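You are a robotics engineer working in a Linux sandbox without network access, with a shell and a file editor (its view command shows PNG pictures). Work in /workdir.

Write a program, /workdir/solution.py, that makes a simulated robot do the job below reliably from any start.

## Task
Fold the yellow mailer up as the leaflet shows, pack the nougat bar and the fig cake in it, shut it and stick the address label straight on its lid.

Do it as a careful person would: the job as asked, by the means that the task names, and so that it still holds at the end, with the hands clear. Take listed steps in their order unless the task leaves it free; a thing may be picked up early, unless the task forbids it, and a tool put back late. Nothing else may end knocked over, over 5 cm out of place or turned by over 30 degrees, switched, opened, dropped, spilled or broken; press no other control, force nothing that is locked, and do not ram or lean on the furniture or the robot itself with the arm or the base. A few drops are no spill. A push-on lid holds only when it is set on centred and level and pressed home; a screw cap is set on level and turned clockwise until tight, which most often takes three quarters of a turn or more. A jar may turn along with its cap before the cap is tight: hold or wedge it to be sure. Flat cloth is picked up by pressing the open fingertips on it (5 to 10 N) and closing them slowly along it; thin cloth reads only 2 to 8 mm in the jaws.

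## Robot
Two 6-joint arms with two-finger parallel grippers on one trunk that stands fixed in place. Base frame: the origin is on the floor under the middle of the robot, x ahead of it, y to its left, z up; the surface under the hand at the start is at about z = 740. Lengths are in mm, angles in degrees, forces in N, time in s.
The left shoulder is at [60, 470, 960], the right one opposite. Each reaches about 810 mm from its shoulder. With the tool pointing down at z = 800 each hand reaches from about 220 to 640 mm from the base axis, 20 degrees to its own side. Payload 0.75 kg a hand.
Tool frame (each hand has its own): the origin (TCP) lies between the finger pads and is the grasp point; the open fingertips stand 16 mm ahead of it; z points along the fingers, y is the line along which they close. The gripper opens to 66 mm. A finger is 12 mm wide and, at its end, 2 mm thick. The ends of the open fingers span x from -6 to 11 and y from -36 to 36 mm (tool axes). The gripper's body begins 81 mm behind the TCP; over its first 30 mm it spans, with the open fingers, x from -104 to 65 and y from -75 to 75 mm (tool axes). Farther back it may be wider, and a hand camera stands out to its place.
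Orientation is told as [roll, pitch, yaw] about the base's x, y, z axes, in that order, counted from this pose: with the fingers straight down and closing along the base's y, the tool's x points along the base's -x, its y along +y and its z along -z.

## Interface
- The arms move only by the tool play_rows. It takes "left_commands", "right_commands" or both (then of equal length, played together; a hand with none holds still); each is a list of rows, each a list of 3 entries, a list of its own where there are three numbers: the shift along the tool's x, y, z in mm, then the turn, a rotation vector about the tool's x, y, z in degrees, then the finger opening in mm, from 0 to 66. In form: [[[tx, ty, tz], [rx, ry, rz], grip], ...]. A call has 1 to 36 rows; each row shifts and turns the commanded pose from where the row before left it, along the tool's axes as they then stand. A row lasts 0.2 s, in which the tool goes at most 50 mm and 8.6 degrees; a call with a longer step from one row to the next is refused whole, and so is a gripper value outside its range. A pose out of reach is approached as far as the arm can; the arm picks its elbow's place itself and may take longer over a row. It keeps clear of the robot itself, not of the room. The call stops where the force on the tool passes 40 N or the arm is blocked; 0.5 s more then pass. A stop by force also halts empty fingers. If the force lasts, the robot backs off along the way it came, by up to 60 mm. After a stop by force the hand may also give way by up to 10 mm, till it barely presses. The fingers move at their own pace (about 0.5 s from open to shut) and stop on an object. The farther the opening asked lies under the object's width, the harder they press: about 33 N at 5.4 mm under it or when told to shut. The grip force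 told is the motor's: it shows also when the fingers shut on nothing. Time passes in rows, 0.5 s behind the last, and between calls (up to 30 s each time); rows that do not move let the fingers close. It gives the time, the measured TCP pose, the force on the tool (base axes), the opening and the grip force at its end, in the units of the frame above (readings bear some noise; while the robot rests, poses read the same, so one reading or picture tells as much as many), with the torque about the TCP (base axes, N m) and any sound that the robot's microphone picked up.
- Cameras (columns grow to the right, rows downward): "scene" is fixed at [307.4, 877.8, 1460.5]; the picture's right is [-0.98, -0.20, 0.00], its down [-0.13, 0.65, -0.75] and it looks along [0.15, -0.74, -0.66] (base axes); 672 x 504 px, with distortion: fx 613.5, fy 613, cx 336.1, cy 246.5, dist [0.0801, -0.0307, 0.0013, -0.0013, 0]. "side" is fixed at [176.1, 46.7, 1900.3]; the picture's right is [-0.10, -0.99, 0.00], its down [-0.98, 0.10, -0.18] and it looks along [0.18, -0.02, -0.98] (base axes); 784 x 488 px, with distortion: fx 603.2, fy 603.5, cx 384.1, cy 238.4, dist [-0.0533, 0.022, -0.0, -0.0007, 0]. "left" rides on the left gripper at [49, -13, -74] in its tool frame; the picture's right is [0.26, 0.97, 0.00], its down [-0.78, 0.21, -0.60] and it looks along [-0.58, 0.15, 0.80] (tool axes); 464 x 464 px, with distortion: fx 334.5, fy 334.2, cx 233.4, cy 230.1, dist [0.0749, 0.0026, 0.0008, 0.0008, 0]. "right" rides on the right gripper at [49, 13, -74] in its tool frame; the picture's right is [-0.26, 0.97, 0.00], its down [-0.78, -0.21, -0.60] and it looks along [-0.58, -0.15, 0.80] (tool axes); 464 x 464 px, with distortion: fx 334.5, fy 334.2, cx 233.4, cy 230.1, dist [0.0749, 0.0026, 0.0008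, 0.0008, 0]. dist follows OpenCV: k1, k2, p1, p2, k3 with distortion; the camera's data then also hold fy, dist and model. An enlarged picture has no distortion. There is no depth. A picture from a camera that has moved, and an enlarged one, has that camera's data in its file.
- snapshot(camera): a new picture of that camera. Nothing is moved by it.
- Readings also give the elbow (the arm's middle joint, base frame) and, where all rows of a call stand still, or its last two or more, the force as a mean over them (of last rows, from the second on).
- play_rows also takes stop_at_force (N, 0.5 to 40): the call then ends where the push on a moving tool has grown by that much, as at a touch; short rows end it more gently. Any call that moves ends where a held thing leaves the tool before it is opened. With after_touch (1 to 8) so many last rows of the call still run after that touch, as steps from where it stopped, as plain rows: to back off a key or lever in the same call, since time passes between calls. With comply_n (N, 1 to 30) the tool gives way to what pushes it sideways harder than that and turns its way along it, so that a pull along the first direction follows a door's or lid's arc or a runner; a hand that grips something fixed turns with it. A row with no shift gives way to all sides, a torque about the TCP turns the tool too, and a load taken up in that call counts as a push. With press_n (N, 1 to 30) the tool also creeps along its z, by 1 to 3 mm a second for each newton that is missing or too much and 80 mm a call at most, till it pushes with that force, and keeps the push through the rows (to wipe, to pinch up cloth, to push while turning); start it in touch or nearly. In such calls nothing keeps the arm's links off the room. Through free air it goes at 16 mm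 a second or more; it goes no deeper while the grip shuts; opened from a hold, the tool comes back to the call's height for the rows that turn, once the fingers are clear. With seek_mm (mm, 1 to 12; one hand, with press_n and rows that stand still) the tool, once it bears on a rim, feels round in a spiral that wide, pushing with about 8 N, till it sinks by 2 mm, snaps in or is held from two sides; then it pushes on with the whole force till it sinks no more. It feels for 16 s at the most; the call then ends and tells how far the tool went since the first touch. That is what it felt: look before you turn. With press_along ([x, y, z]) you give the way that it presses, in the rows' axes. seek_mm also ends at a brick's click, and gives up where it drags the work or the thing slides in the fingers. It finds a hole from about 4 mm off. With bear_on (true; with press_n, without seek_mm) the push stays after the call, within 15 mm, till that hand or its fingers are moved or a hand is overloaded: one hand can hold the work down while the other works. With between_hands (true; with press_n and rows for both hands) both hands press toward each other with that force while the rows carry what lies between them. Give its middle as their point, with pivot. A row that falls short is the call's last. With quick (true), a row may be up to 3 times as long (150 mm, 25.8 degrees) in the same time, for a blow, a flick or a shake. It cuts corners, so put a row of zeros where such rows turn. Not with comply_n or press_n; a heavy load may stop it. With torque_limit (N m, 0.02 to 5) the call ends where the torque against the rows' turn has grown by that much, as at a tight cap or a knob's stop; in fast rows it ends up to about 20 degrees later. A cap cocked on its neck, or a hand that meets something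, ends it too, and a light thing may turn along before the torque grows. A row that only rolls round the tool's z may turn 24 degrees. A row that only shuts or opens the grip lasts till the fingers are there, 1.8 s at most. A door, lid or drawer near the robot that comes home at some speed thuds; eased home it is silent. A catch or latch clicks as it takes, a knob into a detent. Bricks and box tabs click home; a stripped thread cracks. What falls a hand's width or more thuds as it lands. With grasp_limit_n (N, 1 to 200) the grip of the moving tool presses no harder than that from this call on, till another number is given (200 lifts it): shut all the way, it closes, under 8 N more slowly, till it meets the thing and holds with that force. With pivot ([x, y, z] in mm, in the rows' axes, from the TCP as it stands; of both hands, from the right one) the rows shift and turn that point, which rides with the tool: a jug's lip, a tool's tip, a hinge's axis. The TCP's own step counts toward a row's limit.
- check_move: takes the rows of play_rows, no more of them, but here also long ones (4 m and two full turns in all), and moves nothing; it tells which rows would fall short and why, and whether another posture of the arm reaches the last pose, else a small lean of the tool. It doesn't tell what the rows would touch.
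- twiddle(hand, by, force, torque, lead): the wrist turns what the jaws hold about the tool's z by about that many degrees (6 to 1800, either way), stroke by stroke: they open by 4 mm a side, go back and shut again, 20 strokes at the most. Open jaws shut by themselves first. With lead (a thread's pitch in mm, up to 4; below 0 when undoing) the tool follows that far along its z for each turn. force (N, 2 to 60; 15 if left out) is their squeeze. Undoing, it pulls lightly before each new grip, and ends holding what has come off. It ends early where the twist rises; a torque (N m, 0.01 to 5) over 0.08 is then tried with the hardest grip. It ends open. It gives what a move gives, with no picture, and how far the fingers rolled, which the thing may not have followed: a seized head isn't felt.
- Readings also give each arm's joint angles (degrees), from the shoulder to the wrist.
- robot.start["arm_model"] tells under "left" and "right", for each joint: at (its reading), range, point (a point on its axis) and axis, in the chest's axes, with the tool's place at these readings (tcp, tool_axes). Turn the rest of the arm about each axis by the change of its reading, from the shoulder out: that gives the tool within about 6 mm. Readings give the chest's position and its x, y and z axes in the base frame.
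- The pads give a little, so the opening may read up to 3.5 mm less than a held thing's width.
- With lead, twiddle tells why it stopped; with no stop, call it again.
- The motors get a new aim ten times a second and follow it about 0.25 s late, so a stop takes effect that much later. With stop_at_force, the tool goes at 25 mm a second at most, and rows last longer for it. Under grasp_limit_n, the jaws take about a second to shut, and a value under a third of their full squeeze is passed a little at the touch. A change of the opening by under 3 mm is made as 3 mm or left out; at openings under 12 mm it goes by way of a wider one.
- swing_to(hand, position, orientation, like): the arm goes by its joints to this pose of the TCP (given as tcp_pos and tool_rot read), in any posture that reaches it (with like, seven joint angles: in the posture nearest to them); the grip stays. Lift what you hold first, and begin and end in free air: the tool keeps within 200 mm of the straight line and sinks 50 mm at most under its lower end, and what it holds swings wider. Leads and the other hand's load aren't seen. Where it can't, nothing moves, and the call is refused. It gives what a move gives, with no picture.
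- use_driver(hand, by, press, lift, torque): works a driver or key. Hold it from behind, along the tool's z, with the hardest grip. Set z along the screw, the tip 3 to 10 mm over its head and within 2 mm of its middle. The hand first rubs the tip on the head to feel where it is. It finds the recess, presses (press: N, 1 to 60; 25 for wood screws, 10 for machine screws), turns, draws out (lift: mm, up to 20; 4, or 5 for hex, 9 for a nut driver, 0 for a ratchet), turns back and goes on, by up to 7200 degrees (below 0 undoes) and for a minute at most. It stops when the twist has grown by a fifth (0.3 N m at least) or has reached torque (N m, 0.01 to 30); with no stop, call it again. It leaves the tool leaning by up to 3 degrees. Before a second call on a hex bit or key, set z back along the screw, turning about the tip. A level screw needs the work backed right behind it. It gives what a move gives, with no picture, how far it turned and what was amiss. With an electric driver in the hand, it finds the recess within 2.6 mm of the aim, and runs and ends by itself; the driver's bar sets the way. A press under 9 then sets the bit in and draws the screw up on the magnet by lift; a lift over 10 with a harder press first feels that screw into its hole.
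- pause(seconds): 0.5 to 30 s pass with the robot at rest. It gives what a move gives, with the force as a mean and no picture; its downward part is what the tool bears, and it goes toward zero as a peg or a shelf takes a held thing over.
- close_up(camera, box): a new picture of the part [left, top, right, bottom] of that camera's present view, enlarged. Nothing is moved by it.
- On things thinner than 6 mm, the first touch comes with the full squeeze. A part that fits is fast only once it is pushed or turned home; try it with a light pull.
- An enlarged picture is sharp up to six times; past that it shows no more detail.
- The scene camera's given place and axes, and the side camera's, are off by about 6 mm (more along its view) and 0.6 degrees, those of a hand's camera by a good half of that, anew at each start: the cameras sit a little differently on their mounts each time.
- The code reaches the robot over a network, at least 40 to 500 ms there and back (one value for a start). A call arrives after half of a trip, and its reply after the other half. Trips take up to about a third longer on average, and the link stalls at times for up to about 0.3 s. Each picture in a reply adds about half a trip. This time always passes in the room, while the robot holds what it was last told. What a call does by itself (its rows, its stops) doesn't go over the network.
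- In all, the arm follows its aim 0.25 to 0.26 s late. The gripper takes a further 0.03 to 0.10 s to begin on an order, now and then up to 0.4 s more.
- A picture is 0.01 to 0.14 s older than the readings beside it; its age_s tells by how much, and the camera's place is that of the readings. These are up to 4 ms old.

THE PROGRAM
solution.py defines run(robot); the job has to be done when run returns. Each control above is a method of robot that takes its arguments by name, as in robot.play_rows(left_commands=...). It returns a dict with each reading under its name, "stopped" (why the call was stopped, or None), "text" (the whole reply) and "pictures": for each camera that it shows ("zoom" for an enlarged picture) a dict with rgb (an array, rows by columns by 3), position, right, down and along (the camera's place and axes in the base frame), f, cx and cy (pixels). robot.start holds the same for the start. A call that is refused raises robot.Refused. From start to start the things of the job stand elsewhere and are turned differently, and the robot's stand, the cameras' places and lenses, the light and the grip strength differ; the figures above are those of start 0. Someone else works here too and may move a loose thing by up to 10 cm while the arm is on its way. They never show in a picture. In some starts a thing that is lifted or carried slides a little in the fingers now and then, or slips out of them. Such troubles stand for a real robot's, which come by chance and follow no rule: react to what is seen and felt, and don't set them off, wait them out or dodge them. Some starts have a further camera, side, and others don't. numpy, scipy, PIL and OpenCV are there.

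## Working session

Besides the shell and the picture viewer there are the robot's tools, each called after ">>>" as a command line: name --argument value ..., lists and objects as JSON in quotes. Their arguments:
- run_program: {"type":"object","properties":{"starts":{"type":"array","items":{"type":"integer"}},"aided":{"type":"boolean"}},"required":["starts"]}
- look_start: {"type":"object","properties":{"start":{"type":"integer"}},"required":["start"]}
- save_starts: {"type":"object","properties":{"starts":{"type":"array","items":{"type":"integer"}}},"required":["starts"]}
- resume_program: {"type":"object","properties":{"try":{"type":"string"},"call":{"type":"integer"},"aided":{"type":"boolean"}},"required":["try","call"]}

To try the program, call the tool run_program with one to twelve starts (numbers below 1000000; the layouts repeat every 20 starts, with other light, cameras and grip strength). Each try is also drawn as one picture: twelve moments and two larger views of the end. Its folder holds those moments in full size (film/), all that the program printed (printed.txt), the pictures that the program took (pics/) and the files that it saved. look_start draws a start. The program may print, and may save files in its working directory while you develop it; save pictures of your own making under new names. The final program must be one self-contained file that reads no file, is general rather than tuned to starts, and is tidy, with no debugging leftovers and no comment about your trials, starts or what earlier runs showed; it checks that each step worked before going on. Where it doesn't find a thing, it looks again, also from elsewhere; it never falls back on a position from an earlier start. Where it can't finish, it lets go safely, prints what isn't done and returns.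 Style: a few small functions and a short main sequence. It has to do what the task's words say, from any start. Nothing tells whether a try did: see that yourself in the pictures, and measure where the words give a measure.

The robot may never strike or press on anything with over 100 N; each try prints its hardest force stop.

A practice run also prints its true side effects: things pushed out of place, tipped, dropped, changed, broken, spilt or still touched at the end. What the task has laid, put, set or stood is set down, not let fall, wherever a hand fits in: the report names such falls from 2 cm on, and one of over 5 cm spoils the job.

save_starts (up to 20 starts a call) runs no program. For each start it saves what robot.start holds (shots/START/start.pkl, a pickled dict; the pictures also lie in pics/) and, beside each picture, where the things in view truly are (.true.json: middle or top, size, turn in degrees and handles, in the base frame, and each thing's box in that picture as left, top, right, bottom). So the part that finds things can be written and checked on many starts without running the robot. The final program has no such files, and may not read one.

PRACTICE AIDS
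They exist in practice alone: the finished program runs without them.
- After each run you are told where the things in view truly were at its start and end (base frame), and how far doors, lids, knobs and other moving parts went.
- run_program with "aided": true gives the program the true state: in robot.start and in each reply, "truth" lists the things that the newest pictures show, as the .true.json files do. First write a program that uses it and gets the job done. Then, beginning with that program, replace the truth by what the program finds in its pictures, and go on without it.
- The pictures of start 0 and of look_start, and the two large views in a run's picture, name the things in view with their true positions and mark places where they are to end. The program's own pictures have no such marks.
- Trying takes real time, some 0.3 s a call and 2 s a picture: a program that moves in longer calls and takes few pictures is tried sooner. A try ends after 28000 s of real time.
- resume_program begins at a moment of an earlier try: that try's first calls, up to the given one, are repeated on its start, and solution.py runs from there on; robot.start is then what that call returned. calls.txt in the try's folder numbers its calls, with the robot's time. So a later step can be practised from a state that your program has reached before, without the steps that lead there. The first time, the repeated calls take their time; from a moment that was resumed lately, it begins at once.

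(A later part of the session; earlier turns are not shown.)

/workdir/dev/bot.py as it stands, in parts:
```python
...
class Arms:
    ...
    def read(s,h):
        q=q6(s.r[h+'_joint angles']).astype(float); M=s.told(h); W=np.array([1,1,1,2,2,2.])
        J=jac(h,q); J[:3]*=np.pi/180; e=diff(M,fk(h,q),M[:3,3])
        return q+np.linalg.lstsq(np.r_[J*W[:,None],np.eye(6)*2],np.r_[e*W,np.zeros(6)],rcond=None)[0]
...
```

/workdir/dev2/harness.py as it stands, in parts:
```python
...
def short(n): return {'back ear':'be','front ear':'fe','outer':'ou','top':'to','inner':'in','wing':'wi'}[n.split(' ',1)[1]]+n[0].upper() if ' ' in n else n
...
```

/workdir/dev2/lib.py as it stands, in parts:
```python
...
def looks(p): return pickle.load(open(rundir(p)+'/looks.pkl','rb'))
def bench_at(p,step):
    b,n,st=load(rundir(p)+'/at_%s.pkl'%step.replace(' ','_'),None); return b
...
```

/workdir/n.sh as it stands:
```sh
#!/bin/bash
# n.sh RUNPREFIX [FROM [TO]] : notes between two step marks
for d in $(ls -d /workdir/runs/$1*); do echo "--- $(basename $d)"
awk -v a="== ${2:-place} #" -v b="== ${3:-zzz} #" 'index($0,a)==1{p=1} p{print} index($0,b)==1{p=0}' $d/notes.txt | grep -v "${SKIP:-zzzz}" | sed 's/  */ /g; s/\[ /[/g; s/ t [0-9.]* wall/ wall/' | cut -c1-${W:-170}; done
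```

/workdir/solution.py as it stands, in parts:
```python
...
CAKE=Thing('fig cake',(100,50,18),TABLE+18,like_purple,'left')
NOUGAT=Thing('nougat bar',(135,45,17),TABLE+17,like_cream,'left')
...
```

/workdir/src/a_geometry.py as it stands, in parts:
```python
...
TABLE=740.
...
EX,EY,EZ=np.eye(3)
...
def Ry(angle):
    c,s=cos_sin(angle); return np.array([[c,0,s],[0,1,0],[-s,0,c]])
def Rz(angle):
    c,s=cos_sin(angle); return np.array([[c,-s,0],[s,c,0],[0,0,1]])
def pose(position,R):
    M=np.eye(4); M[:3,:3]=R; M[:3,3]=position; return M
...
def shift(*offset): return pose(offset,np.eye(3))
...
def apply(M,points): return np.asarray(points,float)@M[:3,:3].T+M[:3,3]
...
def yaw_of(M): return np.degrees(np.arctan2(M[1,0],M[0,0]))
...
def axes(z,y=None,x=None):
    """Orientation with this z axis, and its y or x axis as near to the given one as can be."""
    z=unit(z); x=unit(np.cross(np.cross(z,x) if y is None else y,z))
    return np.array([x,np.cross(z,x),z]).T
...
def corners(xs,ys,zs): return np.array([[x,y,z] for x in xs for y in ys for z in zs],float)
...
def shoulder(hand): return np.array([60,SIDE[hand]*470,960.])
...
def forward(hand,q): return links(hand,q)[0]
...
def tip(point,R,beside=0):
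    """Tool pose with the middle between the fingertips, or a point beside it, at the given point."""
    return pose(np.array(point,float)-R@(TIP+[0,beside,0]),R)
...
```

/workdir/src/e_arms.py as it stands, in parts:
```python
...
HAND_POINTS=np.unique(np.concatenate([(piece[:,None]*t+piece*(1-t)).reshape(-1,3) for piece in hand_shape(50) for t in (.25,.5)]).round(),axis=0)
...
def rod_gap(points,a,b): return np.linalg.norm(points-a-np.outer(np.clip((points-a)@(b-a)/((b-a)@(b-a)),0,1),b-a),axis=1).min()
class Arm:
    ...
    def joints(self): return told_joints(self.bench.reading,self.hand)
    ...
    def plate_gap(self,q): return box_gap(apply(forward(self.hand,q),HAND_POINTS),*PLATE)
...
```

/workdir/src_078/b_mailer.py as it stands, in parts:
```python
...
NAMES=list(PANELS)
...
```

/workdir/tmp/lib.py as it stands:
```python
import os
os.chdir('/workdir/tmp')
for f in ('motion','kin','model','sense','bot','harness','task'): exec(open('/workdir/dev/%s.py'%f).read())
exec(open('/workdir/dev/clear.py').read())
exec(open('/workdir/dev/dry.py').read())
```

View /workdir/runs/080_start143/film.png

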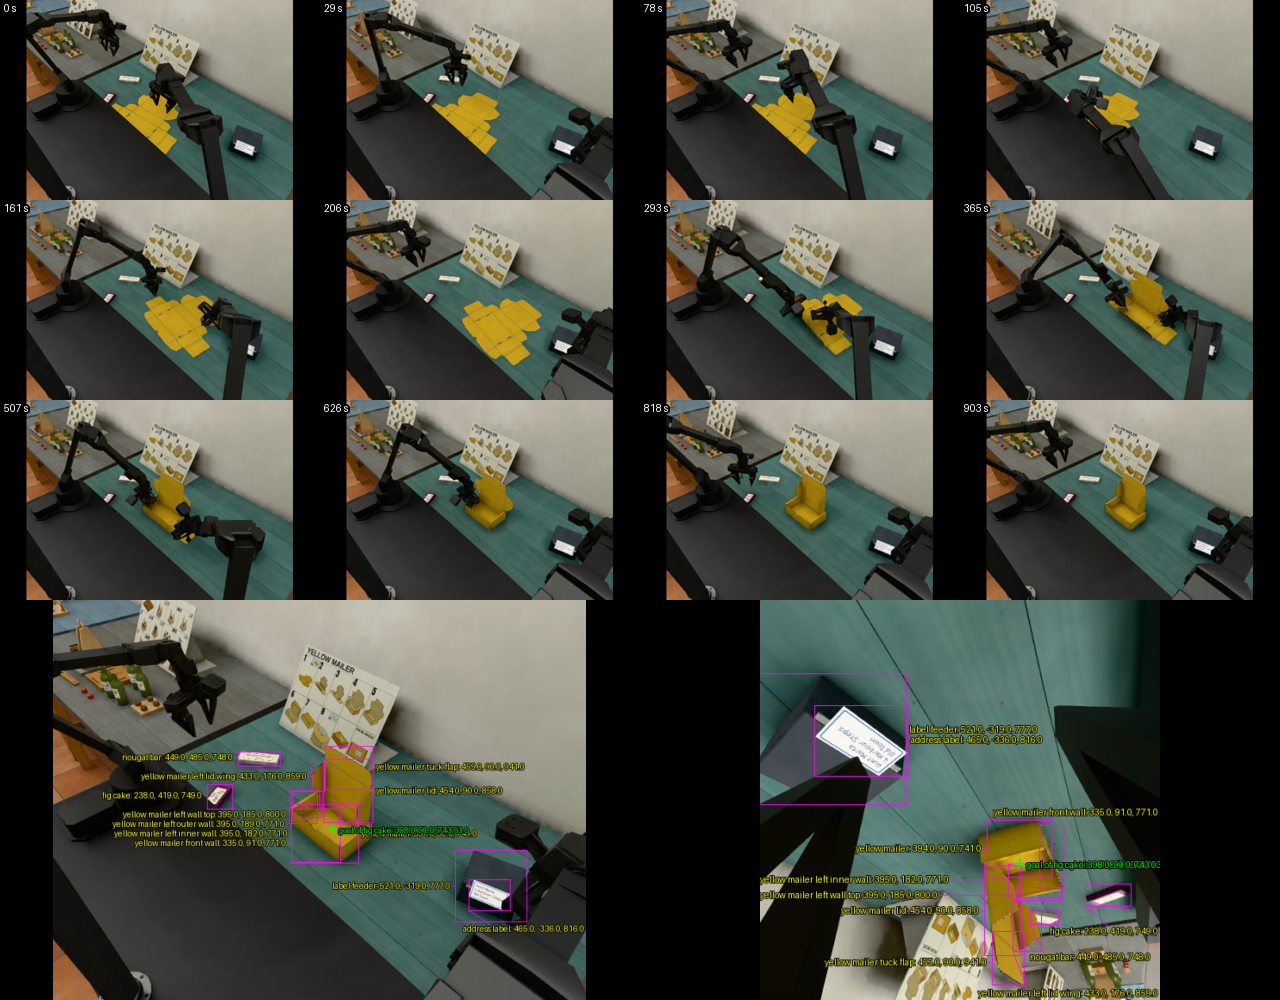

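```bash
cd /workdir && cat > tmp/t1.py <<'E'
exec(open('/workdir/dev2/lib.py').read())
def col(q): return rod_gap(apply(forward('left',q),HAND_POINTS),shoulder('left')-120*EZ,shoulder('left'))
for run,step,thing,wh,depth in (('080_start117','nougat',NOUGAT,pose([236,468,757],Rz(7)),6),('080_start143','cake',CAKE,pose([238,416,758],Rz(26)),10),('080_start143','cake',CAKE,pose([233,334,758],Rz(106)),10),('080_start143','cake',CAKE,pose([253,360,758],Rz(24)),10),('080_start143','cake',NOUGAT,pose([267,380,758],Rz(29)),6),('080_start143','cake',CAKE,pose([287,420,758],Rz(-59)),10)):
    b=bench_at(run,step); arm=b.arms['left']; print(thing.name,wh[:2,3],yaw_of(wh))
    for side in (1,-1):
        M=wh@tip([0,0,-depth],axes(-EZ,y=side*EY))
        print('  ',side,[(round(arm.plate_gap(q)),round(col(q)),round(q[4]),round(q[5])) for h in (0,18,40,50,70) for q in [b.rig.joints('left',shift(0,0,h)@M)]])
    behind=apply(wh,corners(*np.outer(thing.size[:2],(-.5,.5)),[0]))[:,0].min()-12
    for t in (38,48,55):
      R=Ry(t)@axes(-EZ,y=EY)
      print('  rake',t,round(behind),[(round(arm.plate_gap(q)),round(col(q)),q.round()[[2,4]]) for x,h in ((15,70),(0,35),(0,8),(55,8)) for q in [b.rig.joints('left',tip([behind+x,wh[1,3],TABLE+h],R))]])
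    for t in (0,20,30):
      for off in (0,thing.size[0]/2-20):
        M=wh@tip([off,0,-depth],Ry(t)@axes(-EZ,y=EY))
        print('  pinch',t,off,[(round(arm.plate_gap(q)),round(col(q)),round(q[4]),round(q[5])) for h in (0,18,40,50,70) for q in [b.rig.joints('left',shift(0,0,h)@M)]])
E
python3 tmp/t1.py
```

```text
nougat bar [236. 468.] 7.0
   1 [(1, 114, 17, 6), (12, 114, 23, 6), (34, 114, 30, 6), (41, 114, 33, 6), (47, 114, 40, 6)]
   -1 [(17, 58, 16, -174), (29, 58, 22, -174), (32, 58, 30, -173), (35, 58, 33, -173), (43, 58, 40, -173)]
  rake 38 154 [(0, 110, array([144.,  64.])), (0, 100, array([147.,  54.])), (2, 100, array([146.,  48.])), (43, 154, array([135.,  56.]))]
  rake 48 154 [(0, 110, array([138.,  71.])), (4, 111, array([141.,  62.])), (8, 118, array([140.,  57.])), (60, 171, array([128.,  66.]))]
  rake 55 154 [(0, 111, array([135.,  76.])), (7, 111, array([137.,  68.])), (18, 128, array([135.,  63.])), (67, 172, array([123.,  72.]))]
  pinch 0 0 [(1, 114, 17, 6), (12, 114, 23, 6), (34, 114, 30, 6), (41, 114, 33, 6), (47, 114, 40, 6)]
  pinch 0 47.5 [(48, 161, 22, 5), (49, 162, 26, 5), (59, 162, 32, 5), (65, 162, 35, 5), (80, 162, 40, 5)]
  pinch 20 0 [(35, 147, 41, 2), (43, 148, 45, 3), (58, 148, 50, 3), (57, 148, 53, 3), (56, 148, 58, 3)]
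  pinch 20 47.5 [(82, 195, 47, 2), (85, 195, 50, 2), (95, 195, 54, 3), (100, 195, 56, 3), (103, 195, 61, 3)]
  pinch 30 0 [(53, 166, 52, 2), (60, 166, 55, 2), (60, 166, 60, 2), (58, 166, 62, 2), (57, 166, 66, 3)]
  pinch 30 47.5 [(100, 213, 58, 2), (103, 213, 61, 2), (106, 213, 65, 2), (104, 213, 67, 2), (104, 213, 70, 2)]
fig cake [238. 416.] 26.0
   1 [(2, 126, 17, 39), (7, 126, 22, 39), (22, 126, 29, 39), (25, 126, 33, 39), (33, 126, 39, 39)]
   -1 [(4, 107, 17, -140), (11, 107, 22, -140), (18, 107, 29, -140), (20, 107, 32, -140), (28, 106, 39, -140)]
  rake 38 170 [(9, 127, array([139.,  66.])), (9, 121, array([142.,  57.])), (10, 121, array([141.,  52.])), (61, 174, array([130.,  59.]))]
  rake 48 170 [(9, 128, array([134.,  74.])), (16, 126, array([136.,  66.])), (24, 139, array([135.,  61.])), (77, 186, array([123.,  69.]))]
  rake 55 170 [(10, 128, array([130.,  79.])), (21, 127, array([132.,  72.])), (37, 141, array([130.,  67.])), (80, 187, array([118.,  76.]))]
  pinch 0 0 [(2, 126, 17, 39), (7, 126, 22, 39), (22, 126, 29, 39), (25, 126, 33, 39), (33, 126, 39, 39)]
  pinch 0 30.0 [(29, 148, 20, 34), (30, 148, 24, 34), (41, 148, 31, 34), (49, 148, 33, 34), (58, 148, 39, 34)]
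  pinch 20 0 [(34, 152, 39, 14), (41, 152, 43, 16), (45, 152, 48, 18), (46, 152, 50, 18), (48, 152, 55, 20)]
  pinch 20 30.0 [(61, 175, 43, 14), (65, 175, 46, 15), (72, 175, 51, 16), (73, 175, 53, 17), (75, 175, 57, 18)]
  pinch 30 0 [(51, 167, 50, 10), (55, 166, 53, 12), (54, 166, 57, 13), (52, 166, 59, 14), (51, 166, 64, 15)]
  pinch 30 30.0 [(78, 191, 53, 10), (82, 191, 56, 11), (81, 191, 60, 13), (79, 190, 62, 13), (78, 190, 66, 14)]
fig cake [233. 334.] 106.0
   1 [(0, 121, 20, 141), (5, 121, 25, 141), (6, 121, 31, 141), (8, 121, 34, 141), (17, 121, 39, 141)]
   -1 [(0, 155, 21, -38), (6, 155, 25, -38), (8, 155, 31, -38), (10, 155, 34, -38), (18, 155, 39, -38)]
  rake 38 183 [(22, 175, array([131.,  69.])), (22, 166, array([134.,  61.])), (21, 170, array([133.,  56.])), (75, 217, array([122.,  63.]))]
  rake 48 183 [(23, 177, array([126.,  77.])), (28, 173, array([128.,  70.])), (39, 179, array([127.,  66.])), (88, 224, array([115.,  73.]))]
  rake 55 183 [(24, 178, array([122.,  83.])), (31, 175, array([124.,  76.])), (48, 184, array([122.,  72.])), (89, 225, array([111.,  80.]))]
  pinch 0 0 [(0, 121, 20, 141), (5, 121, 25, 141), (6, 121, 31, 141), (8, 121, 34, 141), (17, 121, 39, 141)]
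  pinch 0 30.0 [(0, 109, 18, 136), (0, 109, 23, 136), (0, 109, 30, 136), (2, 109, 33, 136), (9, 109, 39, 136)]
  pinch 20 0 [(0, 111, 17, 24), (0, 110, 17, 47), (1, 109, 20, 71), (3, 109, 22, 79), (12, 109, 27, 92)]
  pinch 20 30.0 [(0, 99, 19, 17), (0, 99, 19, 40), (0, 98, 22, 63), (0, 98, 25, 71), (6, 98, 30, 83)]
  pinch 30 0 [(0, 102, 31, -1), (0, 102, 29, 12), (0, 103, 28, 31), (0, 105, 28, 39), (8, 108, 30, 55)]
  pinch 30 30.0 [(0, 88, 32, -5), (0, 88, 30, 9), (0, 87, 31, 28), (0, 87, 32, 36), (3, 87, 35, 51)]
fig cake [253. 360.] 24.000000000000004
   1 [(18, 150, 21, 50), (19, 150, 25, 51), (34, 150, 31, 51), (41, 150, 34, 51), (49, 150, 39, 51)]
   -1 [(14, 142, 20, -128), (24, 142, 25, -128), (34, 142, 31, -128), (36, 142, 34, -128), (43, 142, 39, -128)]
  rake 38 185 [(24, 161, array([133.,  69.])), (24, 155, array([136.,  60.])), (23, 158, array([135.,  55.])), (76, 206, array([124.,  63.]))]
  rake 48 185 [(25, 163, array([127.,  77.])), (29, 160, array([130.,  69.])), (40, 169, array([129.,  65.])), (89, 214, array([117.,  73.]))]
  rake 55 185 [(26, 164, array([124.,  82.])), (33, 161, array([126.,  75.])), (50, 173, array([124.,  72.])), (90, 216, array([112.,  80.]))]
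  pinch 0 0 [(18, 150, 21, 50), (19, 150, 25, 51), (34, 150, 31, 51), (41, 150, 34, 51), (49, 150, 39, 51)]
  pinch 0 30.0 [(45, 174, 23, 45), (45, 174, 27, 45), (53, 174, 33, 45), (60, 174, 35, 45), (74, 174, 40, 45)]
  pinch 20 0 [(50, 177, 41, 21), (55, 177, 45, 23), (62, 177, 49, 25), (63, 177, 51, 26), (64, 177, 55, 27)]
  pinch 20 30.0 [(77, 203, 44, 20), (80, 203, 48, 22), (89, 203, 52, 23), (90, 203, 54, 24), (91, 203, 58, 25)]
  pinch 30 0 [(68, 191, 51, 16), (71, 191, 54, 17), (70, 191, 58, 19), (68, 191, 60, 20), (67, 191, 64, 22)]
  pinch 30 30.0 [(95, 217, 55, 16), (98, 217, 58, 17), (97, 216, 61, 19), (95, 216, 63, 19), (95, 216, 67, 20)]
nougat bar [267. 380.] 29.000000000000004
   1 [(32, 155, 22, 49), (34, 155, 27, 49), (46, 155, 33, 49), (53, 155, 35, 49), (61, 155, 41, 49)]
   -1 [(18, 147, 22, -130), (34, 147, 27, -130), (46, 147, 32, -130), (47, 147, 35, -130), (54, 147, 40, -130)]
  rake 38 185 [(23, 152, array([134.,  68.])), (23, 147, array([137.,  60.])), (22, 148, array([136.,  55.])), (76, 198, array([125.,  62.]))]
  rake 48 185 [(24, 154, array([129.,  76.])), (29, 150, array([131.,  69.])), (40, 161, array([130.,  64.])), (89, 208, array([118.,  72.]))]
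  rake 55 185 [(25, 154, array([125.,  82.])), (32, 152, array([127.,  75.])), (50, 164, array([125.,  71.])), (90, 209, array([113.,  79.]))]
  pinch 0 0 [(32, 155, 22, 49), (34, 155, 27, 49), (46, 155, 33, 49), (53, 155, 35, 49), (61, 155, 41, 49)]
  pinch 0 47.5 [(74, 194, 26, 41), (74, 194, 30, 41), (81, 194, 35, 41), (85, 194, 37, 41), (97, 194, 42, 41)]
  pinch 20 0 [(64, 183, 42, 21), (69, 183, 46, 23), (72, 183, 50, 25), (74, 183, 52, 26), (76, 183, 57, 27)]
  pinch 20 47.5 [(105, 224, 48, 20), (108, 223, 51, 21), (113, 223, 55, 22), (114, 223, 57, 23), (117, 223, 60, 24)]
  pinch 30 0 [(81, 197, 53, 16), (82, 197, 56, 18), (81, 197, 60, 19), (80, 197, 61, 20), (79, 196, 65, 22)]
  pinch 30 47.5 [(121, 237, 58, 16), (123, 236, 61, 17), (122, 236, 65, 18), (121, 236, 66, 19), (121, 236, 70, 20)]
fig cake [287. 420.] -59.00000000000001
   1 [(42, 169, 22, -49), (44, 169, 27, -49), (54, 169, 32, -49), (60, 169, 35, -49), (68, 169, 40, -49)]
   -1 [(36, 152, 22, 130), (38, 152, 26, 130), (49, 152, 32, 130), (56, 152, 34, 130), (64, 152, 40, 130)]
  rake 38 228 [(66, 182, array([127.,  72.])), (62, 176, array([130.,  64.])), (63, 176, array([130.,  60.])), (118, 231, array([117.,  67.]))]
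  rake 48 228 [(67, 183, array([121.,  81.])), (63, 177, array([124.,  74.])), (79, 188, array([123.,  70.])), (125, 238, array([110.,  78.]))]
  rake 55 228 [(68, 183, array([117.,  87.])), (64, 178, array([119.,  80.])), (81, 189, array([118.,  77.])), (125, 238, array([105.,  85.]))]
  pinch 0 0 [(42, 169, 22, -49), (44, 169, 27, -49), (54, 169, 32, -49), (60, 169, 35, -49), (68, 169, 40, -49)]
  pinch 0 30.0 [(58, 193, 24, -44), (59, 193, 29, -44), (67, 193, 34, -44), (72, 193, 36, -44), (83, 193, 41, -44)]
  pinch 20 0 [(58, 195, 43, -23), (59, 195, 46, -24), (68, 195, 51, -26), (72, 195, 53, -27), (77, 195, 57, -28)]
  pinch 20 30.0 [(74, 216, 46, -22), (75, 216, 50, -23), (82, 216, 54, -25), (86, 216, 55, -25), (92, 216, 59, -26)]
  pinch 30 0 [(66, 207, 54, -18), (67, 206, 57, -19), (73, 205, 60, -21), (77, 205, 62, -22), (80, 205, 66, -23)]
  pinch 30 30.0 [(82, 230, 57, -18), (82, 230, 60, -19), (88, 230, 64, -20), (92, 230, 65, -21), (96, 229, 69, -22)]
```

```bash
cd /workdir && W=230 ./n.sh 080_start115 front crease | head -90
```

```text
--- 080_start115
== front #52 wall 279 pic 45 rows 207 cpu 21
plan [440.3 29.6 -108.8] [445. 20. -110.] 2
look edge #57 scleri 0.95 [392 46 0 -109] e[2 5 0] 
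 . stand #63 L e[0 1 3] w30.5 g2 R e[0 -2 1] w65.4 g0 
 . met #64 L e[0 1 3] w30.7 g2 R e[2 -1 1] w66.0 g0 
 . front 0 #65 L e[7 0 5] w32.2 g8 R e[-4 0 0] w66.0 g1 0.0 [306.0, 69.0, 742.0]
 . front 13 #66 L e[7 2 -5] w31.4 g5 R e[-4 0 0] w66.0 g1 1.3 [307.0, 69.0, 745.0]
 . front 13 #67 L e[21 3 4] w30.0 g0 R e[-4 1 0] w66.0 g0 0.0 [307.0, 69.0, 742.0]
TROUBLE the edge of the front wall slipped off the finger #67 
look again #78 scleri 0.92 [362 22 0 -107] e[3 6 0] 
plan [409.3 7.6 -107.2] [445. 20. -110.] 5
spots ((-190, 0), (65, 90)) [445. 20. -110.]
TEXT []
TROUBLE stopped in row 5 (right hand): the force on the tool passed its limit at 40 N (the readings are from after the stop); the commanded pose is now the measured one #81 
look again #92 scleri 0.94 [371 32 0 -107] e[2 5 0] 
plan [418.9 17.6 -107.1] [445. 20. -110.] 4
spots ((-190, 0), (60, 175)) [445. 20. -110.]
 . down #95 L e[1 -1 3] w0.0 g26 R e[-1 0 1] w0.0 g26 
 . dragged #96 L e[-2 1 0] w0.0 g26 R e[-6 4 0] w0.0 g26 
look dragged #98 sc 0.91 [389 37 0 -108] e[2 6 0] 
plan [436.9 20.9 -108.2] [445. 20. -110.] 2
look edge #103 scleri 0.95 [389 36 0 -108] e[2 5 0] 
 . stand #109 L e[6 -1 4] w30.1 g0 R e[0 1 0] w65.8 g0 
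 . met #110 L e[6 -1 4] w30.1 g0 R e[3 -1 1] w66.0 g0 
 . front 0 #111 L e[7 -2 4] w32.3 g7 R e[-2 -1 0] w66.0 g1 0.1 [304.0, 58.0, 742.0]
 . front 13 #112 back=4 L e[7 -1 3] w31.8 g6 R e[-2 -1 0] w66.0 g0 4.1 [304.0, 58.0, 752.0]
 . front 13 #113 back=3 L e[4 2 1] w32.2 g8 R e[-2 -1 0] w66.0 g0 3.3 [304.0, 58.0, 750.0]
 . front 26 #114 front=30 back=3 L e[11 1 7] w30.6 g2 R e[-1 1 1] w66.0 g0 3.0 [309.0, 57.0, 763.0]
 . front 72 #115 front=76 L e[6 -1 8] w30.6 g2 R e[-2 1 2] w65.8 g0 -0.0 [325.0, 53.0, 770.0]
look pushed #117 scle 0.94 [390 37 0 -109] e[2 5 0] front=68(76)
 . front 72 #118 front=86 L e[8 -3 16] w5.2 g13 R e[-5 3 2] w65.8 g0 -0.0 [332.0, 52.0, 771.0]
 . pinched front #119 front=85 L e[8 -3 16] w4.6 g33 R e[-5 3 1] w65.8 g0 
TROUBLE the left hand missed the front panel #119 front=85
look again #130 scleri 0.88 [377 8 0 -107] e[2 7 0] front=46
plan [424.8 -6.9 -106.9] [445. 20. -110.] 4
spots ((-190, 0), (120, -85)) [445. 20. -110.]
TEXT []
TROUBLE stopped in row 4 (right hand): the force on the tool passed its limit at 46 N (the readings are from after the stop); the commanded pose is now the measured one #133 
look again #144 scleri 0.92 [375 5 0 -106] e[3 6 1] front=13
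plan [422.6 -9.1 -106.5] [445. 20. -110.] 4
spots ((-190, 0), (120, -85)) [445. 20. -110.]
 . down #147 L e[2 -1 4] w0.0 g26 R e[0 0 2] w0.0 g25 
 . dragged #148 L e[-2 1 0] w0.0 g26 R e[-3 -3 0] w0.0 g26 
look dragged #151 scri 0.92 [396 33 0 -111] e[2 6 0] front=13
plan [442.3 14.8 -110.8] [445. 20. -110.] 2
look edge #156 scleri 0.94 [395 33 0 -111] e[1 6 0] front=13
 . stand #162 L e[6 -1 4] w30.2 g1 R e[0 -3 0] w65.8 g0 
 . met #163 L e[5 -1 4] w30.0 g0 R e[5 -5 0] w66.0 g0 
 . front 0 #164 front=2 L e[7 -2 4] w32.2 g8 R e[0 -5 0] w66.0 g0 -0.0 [311.0, 57.0, 742.0]
 . front 13 #165 front=35 L e[17 -1 12] w30.4 g2 R e[0 -5 0] w66.0 g0 0.1 [316.0, 55.0, 759.0]
TROUBLE the edge of the front wall slipped off the finger #165 front=35
look again #176 scleri 0.91 [367 12 0 -110] e[3 6 0] front=24
plan [413.7 -4.9 -109.6] [445. 20. -110.] 4
spots ((-190, 0), (70, 0)) [445. 20. -110.]
TEXT []
TROUBLE stopped in row 4 (right hand): the force on the tool passed its limit at 40 N (the readings are from after the stop); the commanded pose is now the measured one #179 front=24
GAVE UP
```

```bash
cd /workdir && W=200 ./n.sh 080_start113 shut | head -64; W=200 ./n.sh 080_start149 shut | head -30
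```

```text
--- 080_start113
== shut #493 wall 2768 pic 267 rows 2395 cpu 99
look pin #498 scsileri 0.89 [398 80 1 -89] e[3 0 0] front=90 back=90 wiL=93 wiR=93
 . pinned #503 front=89 back=89 wiR=92 R e[2 2 0] w46.3 g0 
 . pinched tuck #509 front=89 back=89 lid=-3 wiL=94 wiR=92 L e[0 -1 -2] w1.8 g34 R e[0 1 0] w46.3 g0 
 . creased #510 front=89 lid=10 tuck=88 wiL=90 wiR=92 L e[-4 -7 1] w2.6 g33 R e[0 2 -1] w46.3 g0 
look tuck #518 scsileri 0.89 [401 77 1 -92] e[1 -1 0] front=89 back=91 tuck=44 wiL=94 wiR=93
 . lid 1 44 #521 front=89 back=90 lid=2 tuck=45 wiL=93 wiR=92 L e[3 -1 1] w44.9 g0 R e[-1 2 -1] w46.1 g0 
 . lid 5 52 #522 front=89 back=90 lid=7 tuck=47 wiL=93 wiR=92 L e[3 1 3] w44.7 g0 R e[-1 2 -1] w46.1 g0 
 . lid 9 61 #523 front=89 back=91 lid=10 tuck=58 wiL=93 wiR=92 L e[3 2 2] w44.7 g0 R e[-1 2 -1] w46.1 g0 
 . lid 13 69 #524 front=89 back=91 lid=14 tuck=70 wiL=93 wiR=92 L e[3 2 1] w44.9 g0 R e[-1 2 -1] w46.1 g0 
 . lid 18 78 #525 front=89 back=91 lid=19 tuck=78 wiL=93 wiR=92 L e[2 2 1] w44.9 g0 R e[-1 2 -1] w46.1 g0 
 . lid 22 83 #526 front=89 back=91 lid=25 tuck=82 wiL=93 wiR=92 L e[1 2 1] w44.9 g0 R e[-1 2 -1] w46.1 g0 
 . lid 27 88 #527 front=89 back=91 lid=25 tuck=92 wiL=93 wiR=92 L e[3 1 3] w44.7 g0 R e[-1 2 -1] w46.1 g0 
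 . lid 32 93 #528 front=89 back=91 lid=25 tuck=97 wiL=93 wiR=91 L e[4 0 6] w45.2 g1 R e[-1 2 -1] w46.1 g0 
 . lid 37 98 #529 front=89 back=91 lid=26 tuck=102 wiL=93 wiR=91 L e[9 0 12] w45.9 g4 R e[-1 2 -1] w46.1 g0 
 . lid 42 103 #530 front=89 lid=26 tuck=107 wiL=93 wiR=91 L e[13 0 18] w46.7 g7 R e[-1 2 -1] w46.1 g0 
 . lid 46 105 #531 front=89 lid=26 tuck=113 wiL=93 wiR=91 L e[16 1 22] w46.7 g10 R e[-1 3 -1] w46.3 g0 
TEXT []
TROUBLE stopped in row 1 (left hand): the force on the tool passed its limit at 40 N (the readings are from after the stop); the commanded pose is now the measured one #532 front=89 lid=25 tuck=119 wi
look again #544 scsileri 0.94 [396 71 0 -89] e[1 -1 0] front=88 back=92 lid=11 tuck=62 wiL=93 wiR=92
look pin #549 scsileri 0.93 [399 73 1 -89] e[4 1 0] front=89 back=92 lid=11 tuck=62 wiL=93 wiR=92
 . pinned #554 front=89 back=91 lid=12 tuck=62 wiL=93 wiR=92 R e[-2 0 0] w46.3 g0 
 . pinched tuck #560 front=89 lid=12 tuck=61 wiL=94 wiR=92 L e[-2 0 1] w1.8 g33 R e[-3 1 0] w46.3 g0 
 . creased #561 front=89 lid=11 tuck=93 wiL=93 wiR=92 L e[-3 -3 1] w2.0 g33 R e[-3 1 -1] w46.1 g0 
look tuck #569 scsileri 0.91 [401 69 1 -91] e[2 -1 0] front=89 back=90 lid=7 tuck=57 wiL=94 wiR=92
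 . lid 7 57 #572 front=89 back=89 lid=10 tuck=69 wiL=94 wiR=92 L e[1 -1 -6] w49.0 g0 R e[-3 1 -1] w46.1 g0 
 . lid 10 64 #573 front=90 back=90 lid=14 tuck=69 wiL=94 wiR=92 L e[2 0 -3] w48.9 g0 R e[-3 1 -1] w46.1 g0 
 . lid 14 71 #574 front=90 back=90 lid=17 tuck=69 wiL=94 wiR=92 L e[1 0 0] w45.9 g0 R e[-3 1 -1] w46.1 g0 
 . lid 17 78 #575 front=90 back=91 lid=22 tuck=74 wiL=94 wiR=92 L e[-1 0 0] w45.9 g0 R e[-3 1 -1] w46.1 g0 
 . lid 22 83 #576 front=90 back=91 lid=25 tuck=81 wiL=94 wiR=92 L e[1 0 1] w45.9 g0 R e[-3 1 -1] w46.1 g0 
 . lid 27 88 #577 front=90 back=91 lid=26 tuck=91 wiL=94 wiR=91 L e[3 1 3] w45.8 g0 R e[-3 1 -1] w46.1 g0 
 . lid 32 93 #578 front=90 back=91 lid=26 tuck=98 wiL=94 wiR=91 L e[3 0 4] w46.0 g0 R e[-3 1 -1] w46.1 g0 
 . lid 37 98 #579 front=90 lid=26 tuck=104 wiL=94 wiR=91 L e[8 0 11] w43.9 g3 R e[-3 1 -1] w46.1 g0 
 . lid 42 103 #580 front=90 lid=26 tuck=109 wiL=94 wiR=91 L e[12 1 17] w44.9 g6 R e[-3 1 -1] w46.1 g0 
 . lid 46 105 #581 front=90 lid=26 tuck=113 wiL=94 wiR=91 L e[14 2 20] w46.5 g11 R e[-4 1 -1] w46.1 g0 
 . lid 50 107 #582 front=90 lid=26 tuck=115 wiL=94 wiR=91 L e[16 2 25] w47.5 g12 R e[-4 1 -1] w46.1 g0 
TEXT []
TROUBLE stopped in row 1 (left hand): the force on the tool passed its limit at 40 N (the readings are from after the stop); the commanded pose is now the measured one #583 front=90 lid=26 tuck=122 wi
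look again #595 scsileri 0.95 [397 64 0 -87] e[1 0 0] front=88 back=91 lid=13 tuck=67 wiL=94 wiR=91
look pin #600 scsileri 0.91 [400 65 1 -87] e[4 1 0] front=89 back=91 lid=12 tuck=67 wiL=94 wiR=92
 . pinned #603 front=90 back=91 lid=13 tuck=66 wiL=94 wiR=91 R e[-2 0 0] w46.1 g0 
 . pinched tuck #609 front=90 lid=14 tuck=69 wiL=94 wiR=91 L e[-1 1 -1] w2.0 g33 R e[-2 0 -1] w46.1 g0 
 . creased #610 front=90 lid=10 tuck=94 wiL=93 wiR=91 L e[-4 -1 1] w2.0 g33 R e[-1 0 -1] w46.1 g0 
look tuck #618 scsileri 0.91 [401 63 1 -89] e[2 0 0] front=89 back=90 lid=8 tuck=59 wiL=94 wiR=92
 . lid 8 58 #621 front=90 back=89 lid=11 tuck=67 wiL=94 wiR=91 L e[1 0 -4] w49.9 g0 R e[-1 0 -1] w46.1 g0 
 . lid 11 65 #622 front=90 back=90 lid=14 tuck=70 wiL=94 wiR=91 L e[0 2 -2] w49.8 g0 R e[-1 0 -1] w46.1 g0 
 . lid 14 71 #623 front=90 back=90 lid=16 tuck=74 wiL=94 wiR=91 L e[2 2 0] w46.8 g0 R e[-1 0 -1] w46.1 g0 
 . lid 18 78 #624 front=90 back=90 lid=19 tuck=81 wiL=94 wiR=91 L e[2 2 0] w46.8 g0 R e[-1 0 -1] w46.1 g0 
 . lid 22 83 #625 front=90 back=91 lid=22 tuck=89 wiL=94 wiR=91 L e[2 2 0] w43.8 g0 R e[-1 0 -1] w46.1 g0 
 . lid 27 88 #626 front=90 back=91 lid=25 tuck=95 wiL=94 wiR=91 L e[3 1 1] w43.8 g0 R e[-1 0 -1] w46.1 g0 
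 . lid 32 93 #627 front=90 back=91 lid=25 tuck=98 wiL=94 wiR=91 L e[3 0 6] w44.2 g1 R e[-1 0 -1] w46.1 g0 
 . lid 37 98 #628 front=90 back=91 lid=26 tuck=103 wiL=94 wiR=91 L e[9 0 12] w44.6 g2 R e[-1 0 -1] w46.1 g0 
 . lid 42 103 #629 front=90 lid=26 tuck=108 wiL=94 wiR=91 L e[13 0 18] w45.5 g6 R e[-2 0 -1] w46.1 g0 
 . lid 46 105 #630 front=90 lid=26 tuck=112 wiL=94 wiR=91 L e[15 0 21] w46.5 g9 R e[-2 0 -1] w46.1 g0 
 . lid 50 107 #631 front=90 lid=26 tuck=114 wiL=94 wiR=91 L e[17 0 27] w47.3 g12 R e[-2 0 -1] w46.1 g0 
TEXT []
TROUBLE stopped in row 1 (left hand): the force on the tool passed its limit at 40 N (the readings are from after the stop); the commanded pose is now the measured one #632 front=90 lid=25 tuck=120 wi
look again #644 scsileri 0.94 [399 57 0 -85] e[1 0 0] front=89 back=91 lid=13 tuck=67 wiL=93 wiR=91
look pin #649 scsileri 0.92 [401 58 1 -86] e[3 1 -1] front=89 back=92 lid=12 tuck=68 wiL=94 wiR=91
 . pinned #654 front=90 back=91 lid=12 tuck=67 wiL=94 wiR=91 R e[-2 1 0] w46.1 g0 
 . pinched tuck #657 front=90 lid=12 tuck=68 wiL=94 wiR=91 L e[0 -1 0] w2.0 g33 R e[-4 2 -1] w46.1 g0 
 . creased #658 front=90 lid=15 tuck=89 wiL=92 wiR=91 L e[-7 -4 0] w2.0 g33 R e[-3 2 -1] w46.1 g0 
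look tuck #666 scsileri 0.92 [404 56 1 -88] e[1 0 0] front=89 back=91 lid=8 tuck=56 wiL=94 wiR=92
--- 080_start149
== shut #519 wall 2978 pic 259 rows 2607 cpu 103
look pin #524 scsileri 0.87 [398 92 -3 -90] e[-3 -4 0] front=89 back=90 wiL=93 wiR=92
 . pinned #529 front=89 back=89 wiR=92 R e[0 1 3] w46.2 g0 
 . pinched tuck #535 front=89 back=89 lid=-3 wiL=92 wiR=92 L e[0 1 0] w1.7 g33 R e[0 1 3] w46.2 g0 
 . creased #536 front=89 lid=22 tuck=75 wiL=79 wiR=92 L e[-8 -4 3] w2.7 g33 R e[1 0 3] w46.2 g0 
look tuck #544 scsileri 0.86 [412 89 -2 -98] e[-3 -5 -1] front=89 back=92 lid=6 tuck=37 wiL=85 wiR=93
TROUBLE the tuck flap does not stay folded #544 front=89 back=91 lid=7 wiL=84 wiR=92
 route left 11 margin -0 [28. 107.]
look again #556 scsileri 0.92 [404 45 0 -98] e[-4 -3 0] front=89 back=91 lid=6 tuck=37 wiL=84 wiR=93
look pin #561 scsileri 0.92 [404 46 -1 -99] e[-4 -2 -1] front=89 back=91 lid=6 tuck=37 wiL=84 wiR=93
 . pinned #566 front=89 back=91 lid=7 tuck=37 wiR=92 R e[-15 -13 -39] w46.2 g0 
TROUBLE the right hand slipped off the side wall #566 front=89 back=91 lid=7 tuck=37 wiR=92
look again #575 scsileri 0.92 [406 58 0 -99] e[-3 -4 -1] front=89 back=91 lid=6 tuck=37 wiL=84 wiR=93
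look pin #580 scsileri 0.89 [406 60 -1 -99] e[-3 -2 -1] front=89 back=91 lid=6 tuck=37 wiL=84 wiR=93
 . pinned #585 front=89 back=91 lid=7 tuck=37 wiR=92 R e[-12 -10 -37] w46.2 g0 
TROUBLE the right hand slipped off the side wall #585 front=89 back=91 lid=7 tuck=37 wiR=92
look again #594 scsileri 0.90 [407 71 0 -98] e[-4 -3 0] front=89 back=91 lid=6 tuck=37 wiL=84 wiR=93
look pin #599 scsileri 0.90 [408 71 -1 -98] e[-3 -3 0] front=89 back=91 lid=6 tuck=37 wiL=84 wiR=93
 . pinned #604 front=89 back=91 lid=7 tuck=37 wiR=92 R e[-8 -15 -37] w46.2 g0 
TROUBLE the right hand slipped off the side wall #604 front=89 back=91 lid=7 tuck=37 wiR=92
look again #613 scsileri 0.92 [409 80 0 -98] e[-4 -4 0] front=89 back=91 lid=6 tuck=37 wiL=84 wiR=93
look pin #618 scsileri 0.90 [409 80 -2 -99] e[-4 -4 -1] front=89 back=91 lid=6 tuck=37 wiL=84 wiR=93
 . pinned #623 front=89 back=91 lid=6 tuck=37 wiR=92 R e[-12 -13 -38] w46.2 g0 
TROUBLE the right hand slipped off the side wall #623 front=89 back=91 lid=6 tuck=37 wiR=92
look again #632 scsileri 0.91 [411 88 0 -98] e[-3 -4 0] front=89 back=91 lid=6 tuck=37 wiL=84 wiR=93
look pin #637 scsileri 0.89 [411 89 -1 -99] e[-3 -3 -1] front=89 back=91 lid=6 tuck=37 wiL=84 wiR=93
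 . pinned #642 front=89 back=91 lid=6 tuck=37 wiR=92 R e[-10 -11 -38] w46.2 g0 
TROUBLE the right hand slipped off the side wall #642 front=89 back=91 lid=6 tuck=37 wiR=92
GAVE UP
```

```bash
cd /workdir && cat > tmp/t1.py <<'E'
exec(open('/workdir/dev2/lib.py').read())
for r in (113,146,111,116,119,142,145,149):
    for L in looks('080_start%d'%r):
        if L['tag'] in ('pin','tuck','opened') and 'truth' in L:
            T=L['truth']; print(r,L['tag'],L['call'],*['%s=%.1f'%(short(n),T[n]) for n in NAMES[1:] if n in T and 'ear' not in n])
E
python3 tmp/t1.py | cut -c1-200 | awk 'c[$1]++<5'; W=200 ./n.sh 080_start146 shut label| grep -v "lid [0-9] \|lid 1[0-9] " | head -50
```

```text
113 pin 498 front=89.0 back=88.8 lid=-1.4 tuck=0.0 ouR=89.5 toR=92.8 inR=86.5 wiR=91.9
113 tuck 518 front=89.4 back=90.1 lid=1.6 toL=91.2 wiL=93.1 ouR=89.5 toR=95.0 inR=85.1 wiR=91.9
113 pin 549 front=89.4 back=90.9 lid=11.7 tuck=61.5 ouR=89.6 toR=94.2 inR=85.1 wiR=91.5
113 tuck 569 front=89.4 back=89.1 lid=8.3 toL=91.2 wiL=93.6 ouR=89.5 toR=94.9 inR=84.7 wiR=91.5
113 pin 600 front=89.5 back=90.9 lid=12.6 tuck=66.4 ouR=89.6 toR=94.7 inR=84.5 wiR=91.2
146 pin 482 front=88.9 back=88.9 lid=-1.3 tuck=0.0 ouR=89.5 toR=93.0 inR=86.3 wiR=91.4
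146 tuck 499 front=89.3 back=89.7 lid=1.4 toL=92.6 wiL=94.3 ouR=89.6 toR=95.0 inR=85.2 wiR=91.4
146 pin 531 front=89.4 back=90.9 lid=13.0 tuck=64.9 ouR=89.6 toR=94.2 inR=85.1 wiR=90.9
146 tuck 549 front=89.4 back=88.8 lid=9.6 toL=92.6 wiL=93.6 ouR=89.5 toR=94.9 inR=84.7 wiR=90.9
146 opened 576 front=89.4 lid=79.0 tuck=98.6 toL=92.6 inL=86.7 wiL=93.6 toR=94.9 inR=84.6 wiR=91.5
111 pin 442 front=89.1 back=88.9 lid=-1.2 tuck=0.0 wiL=91.7 ouR=89.5 toR=89.6 inR=89.7 wiR=92.0
111 tuck 462 front=89.4 back=90.2 lid=1.3 toL=92.5 wiL=89.6 ouR=90.4 toR=89.6 inR=89.7 wiR=92.0
111 opened 490 front=89.3 lid=75.9 tuck=100.2 toL=92.5 inL=86.8 wiL=89.6 toR=89.6 inR=89.7 wiR=92.0
116 pin 434 front=89.0 back=88.9 lid=-1.3 tuck=0.0 wiL=92.2 ouR=89.5 toR=92.8 inR=86.5 wiR=93.5
116 tuck 453 front=89.4 back=89.4 lid=1.6 toL=92.3 wiL=92.3 ouR=89.6 toR=94.9 inR=85.3 wiR=93.5
116 opened 481 front=89.2 back=91.3 lid=73.1 tuck=101.4 ouL=89.5 toL=92.3 inL=87.0 wiL=92.2 toR=94.9 wiR=93.6
119 pin 508 front=89.4 back=88.8 lid=-1.4 tuck=0.0 wiL=93.0 ouR=89.5 toR=91.9 inR=87.4 wiR=92.3
119 tuck 525 front=89.4 back=89.6 lid=1.3 tuck=48.3 toL=87.1 wiL=93.0 ouR=89.5 toR=95.0 inR=85.3 wiR=92.3
119 opened 553 front=89.4 lid=71.3 tuck=102.1 ouL=89.5 toL=87.1 inL=92.2 wiL=93.0 toR=94.9 wiR=92.4
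142 pin 476 front=89.4 back=88.9 lid=-1.2 tuck=1.0 wiL=93.6 ouR=89.5 toR=92.7 inR=86.6 wiR=92.6
142 tuck 493 front=89.4 back=90.1 lid=1.3 toL=93.0 wiL=93.6 ouR=89.6 toR=95.0 inR=85.2 wiR=92.6
142 opened 521 front=89.3 lid=76.0 tuck=100.3 ouL=89.5 toL=92.9 inL=86.4 wiL=93.6 toR=94.9 wiR=92.7
145 pin 436 front=89.2 back=88.9 lid=-1.2 tuck=0.0 wiL=92.0 ouR=89.6 toR=82.6 inR=96.7 wiR=91.9
145 tuck 455 front=89.4 back=89.6 lid=1.4 toL=92.5 wiL=91.8 ouR=89.5 toR=95.0 inR=85.2 wiR=91.9
145 opened 484 front=90.8 lid=73.2 tuck=64.8 toL=92.5 inL=86.9 wiL=91.8 toR=94.9 inR=84.9 wiR=92.0
145 pin 498 front=90.7 back=91.3 lid=44.4 tuck=61.2 wiL=91.8 ouR=89.6 toR=94.9 inR=84.9 wiR=92.0
145 tuck 518 front=90.6 back=88.9 lid=25.5 tuck=52.1 wiL=89.7 ouR=89.5 toR=95.0 inR=84.6 wiR=92.0
149 pin 524 front=89.1 back=88.9 lid=-1.3 tuck=0.0 wiL=91.9 ouR=89.5 toR=92.7 inR=86.6 wiR=92.5
149 tuck 544 front=89.4 back=91.2 lid=6.9 toL=91.9 wiL=84.1 ouR=89.6 toR=94.9 inR=85.3 wiR=92.5
149 pin 561 front=89.4 back=90.7 lid=6.8 tuck=36.8 ouR=89.6 toR=94.5 inR=85.9 wiR=92.7
149 pin 580 front=89.4 back=90.7 lid=6.7 tuck=36.8 ouR=89.5 toR=93.3 inR=86.0 wiR=92.5
149 pin 599 front=89.4 back=90.7 lid=6.7 tuck=36.8 ouR=89.5 toR=93.1 inR=86.2 wiR=92.5
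--- 080_start146
== shut #477 wall 2698 pic 270 rows 2320 cpu 101
look pin #482 scsileri 0.87 [402 94 1 -91] e[1 -1 -1] front=89 back=91 wiL=94 wiR=89
 . pinned #485 front=89 back=89 wiR=91 R e[-1 1 -1] w46.4 g0 
 . pinched tuck #490 front=89 back=89 tuck=-2 wiL=94 wiR=91 L e[0 1 0] w1.9 g29 R e[-2 1 -1] w46.4 g0 
 . creased #491 front=89 lid=8 tuck=92 wiL=94 wiR=91 L e[-3 -2 2] w2.3 g29 R e[-3 2 -1] w46.5 g0 
look tuck #499 scsileri 0.83 [406 89 1 -92] e[3 -5 0] front=89 back=91 tuck=46 wiL=95 wiR=92
 . lid 22 83 #507 front=89 back=91 lid=26 tuck=84 wiL=94 wiR=91 L e[0 0 0] w45.2 g1 R e[-3 2 -1] w46.4 g0 
 . lid 27 88 #508 front=89 back=91 lid=27 tuck=90 wiL=94 wiR=91 L e[3 1 6] w44.6 g0 R e[-3 2 -1] w46.4 g0 
 . lid 32 93 #509 front=89 lid=27 tuck=99 wiL=94 wiR=91 L e[2 0 4] w45.0 g0 R e[-3 2 -2] w46.4 g0 
 . lid 37 98 #510 front=89 lid=27 tuck=102 wiL=94 wiR=91 L e[7 0 12] w45.6 g2 R e[-3 2 -2] w46.4 g0 
 . lid 42 103 #511 front=89 lid=27 tuck=112 wiL=94 wiR=91 L e[12 -1 16] w45.0 g6 R e[-3 2 -2] w46.4 g0 
 . lid 46 105 #512 front=89 lid=27 tuck=115 wiL=94 wiR=91 L e[14 0 19] w46.7 g10 R e[-4 2 -1] w46.4 g0 
 . lid 50 107 #513 front=89 lid=28 tuck=117 wiL=94 wiR=91 L e[16 0 25] w46.9 g10 R e[-4 2 -2] w46.4 g0 
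TEXT []
TROUBLE stopped in row 1 (left hand): the force on the tool passed its limit at 40 N (the readings are from after the stop); the commanded pose is now the measured one #514 front=89 lid=27 tuck=121 wi
look again #526 scsileri 0.93 [400 85 0 -89] e[2 -4 0] front=89 back=92 lid=12 tuck=66 wiL=94 wiR=88
look pin #531 scsileri 0.88 [399 87 2 -89] e[1 -2 0] front=89 back=92 lid=12 tuck=66 wiL=95 wiR=88
 . pinned #534 front=89 back=91 lid=13 tuck=65 wiL=94 wiR=91 R e[0 0 -2] w46.4 g0 
 . pinched tuck #540 front=89 lid=11 tuck=66 wiL=94 wiR=91 L e[0 1 4] w2.1 g30 R e[-1 0 -2] w46.4 g0 
 . creased #541 front=89 lid=6 tuck=99 wiL=93 wiR=91 L e[0 0 0] w1.9 g29 R e[-2 1 -2] w46.4 g0 
look tuck #549 scsileri 0.85 [402 83 2 -90] e[2 -4 0] front=89 back=91 lid=7(10) tuck=62 wiL=97(94) wiR=91
 . lid 22 83 #556 front=89 back=91 lid=26 tuck=86 wiL=94 wiR=91 L e[2 1 1] w45.0 g0 R e[-2 1 -2] w46.4 g0 
 . lid 27 88 #557 front=89 back=91 lid=26 tuck=95 wiL=94 wiR=91 L e[2 1 1] w44.8 g0 R e[-2 1 -2] w46.4 g0 
 . lid 32 93 #558 front=89 lid=27 tuck=100 wiL=94 wiR=91 L e[4 1 4] w45.4 g2 R e[-2 1 -2] w46.4 g0 
 . lid 37 98 #559 front=89 lid=36 tuck=102 wiL=94 wiR=92 L e[1 0 4] w42.9 g4 R e[-2 1 -2] w46.4 g0 
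 . lid 42 103 #560 front=89 lid=45 tuck=105 wiL=94 wiR=92 L e[-2 -2 -2] w45.2 g3 R e[-2 1 -2] w46.4 g0 
 . lid 46 105 #561 front=89 lid=51 tuck=106 wiL=94 wiR=92 L e[-2 -2 -2] w44.5 g1 R e[-2 1 -2] w46.4 g1 
 . lid 50 107 #562 front=89 lid=53 tuck=108 wiL=94 wiR=92 L e[-2 -1 1] w44.5 g1 R e[-2 1 -2] w46.4 g1 
 . lid 55 110 #563 front=89 lid=57 tuck=110 wiL=94 wiR=93 L e[0 -1 1] w47.9 g1 R e[-2 1 -2] w46.4 g0 
 . lid 59 110 #564 front=89 lid=61 tuck=111 wiL=94 wiR=94 L e[0 0 1] w47.9 g1 R e[-2 1 -2] w46.4 g0 
 . lid 64 110 #565 front=89 lid=64 tuck=112 wiL=94 wiR=95 L e[1 0 1] w48.6 g2 R e[-2 1 -2] w46.4 g0 
 . lid 68 108 #566 front=89 lid=66 tuck=115 wiL=94 wiR=95 L e[3 0 5] w46.4 g3 R e[-2 1 -2] w46.4 g0 
 . lid 72 106 #567 front=90 lid=75 tuck=108 wiL=94 wiR=99 L e[0 0 -2] w50.0 g4 R e[-2 1 -2] w46.2 g0 
look opened #576 scsileri 0.92 [401 84 0 -90] e[2 -4 -1] front=89 back=92 lid=78 tuck=103(99)? wiL=97(94)? wiR=91?
 . shut #577 front=89 lid=92 tuck=88 wiL=94 wiR=92 L e[3 1 4] w65.9 g1 
look shut #583 scsileri 0.94 [399 86 0 -90] e[3 -4 0] front=89 back=92 lid=91 tuck=90? wiL=97(94)? wiR=91?
== label #583 wall 3230 pic 303 rows 2796 cpu 123
```

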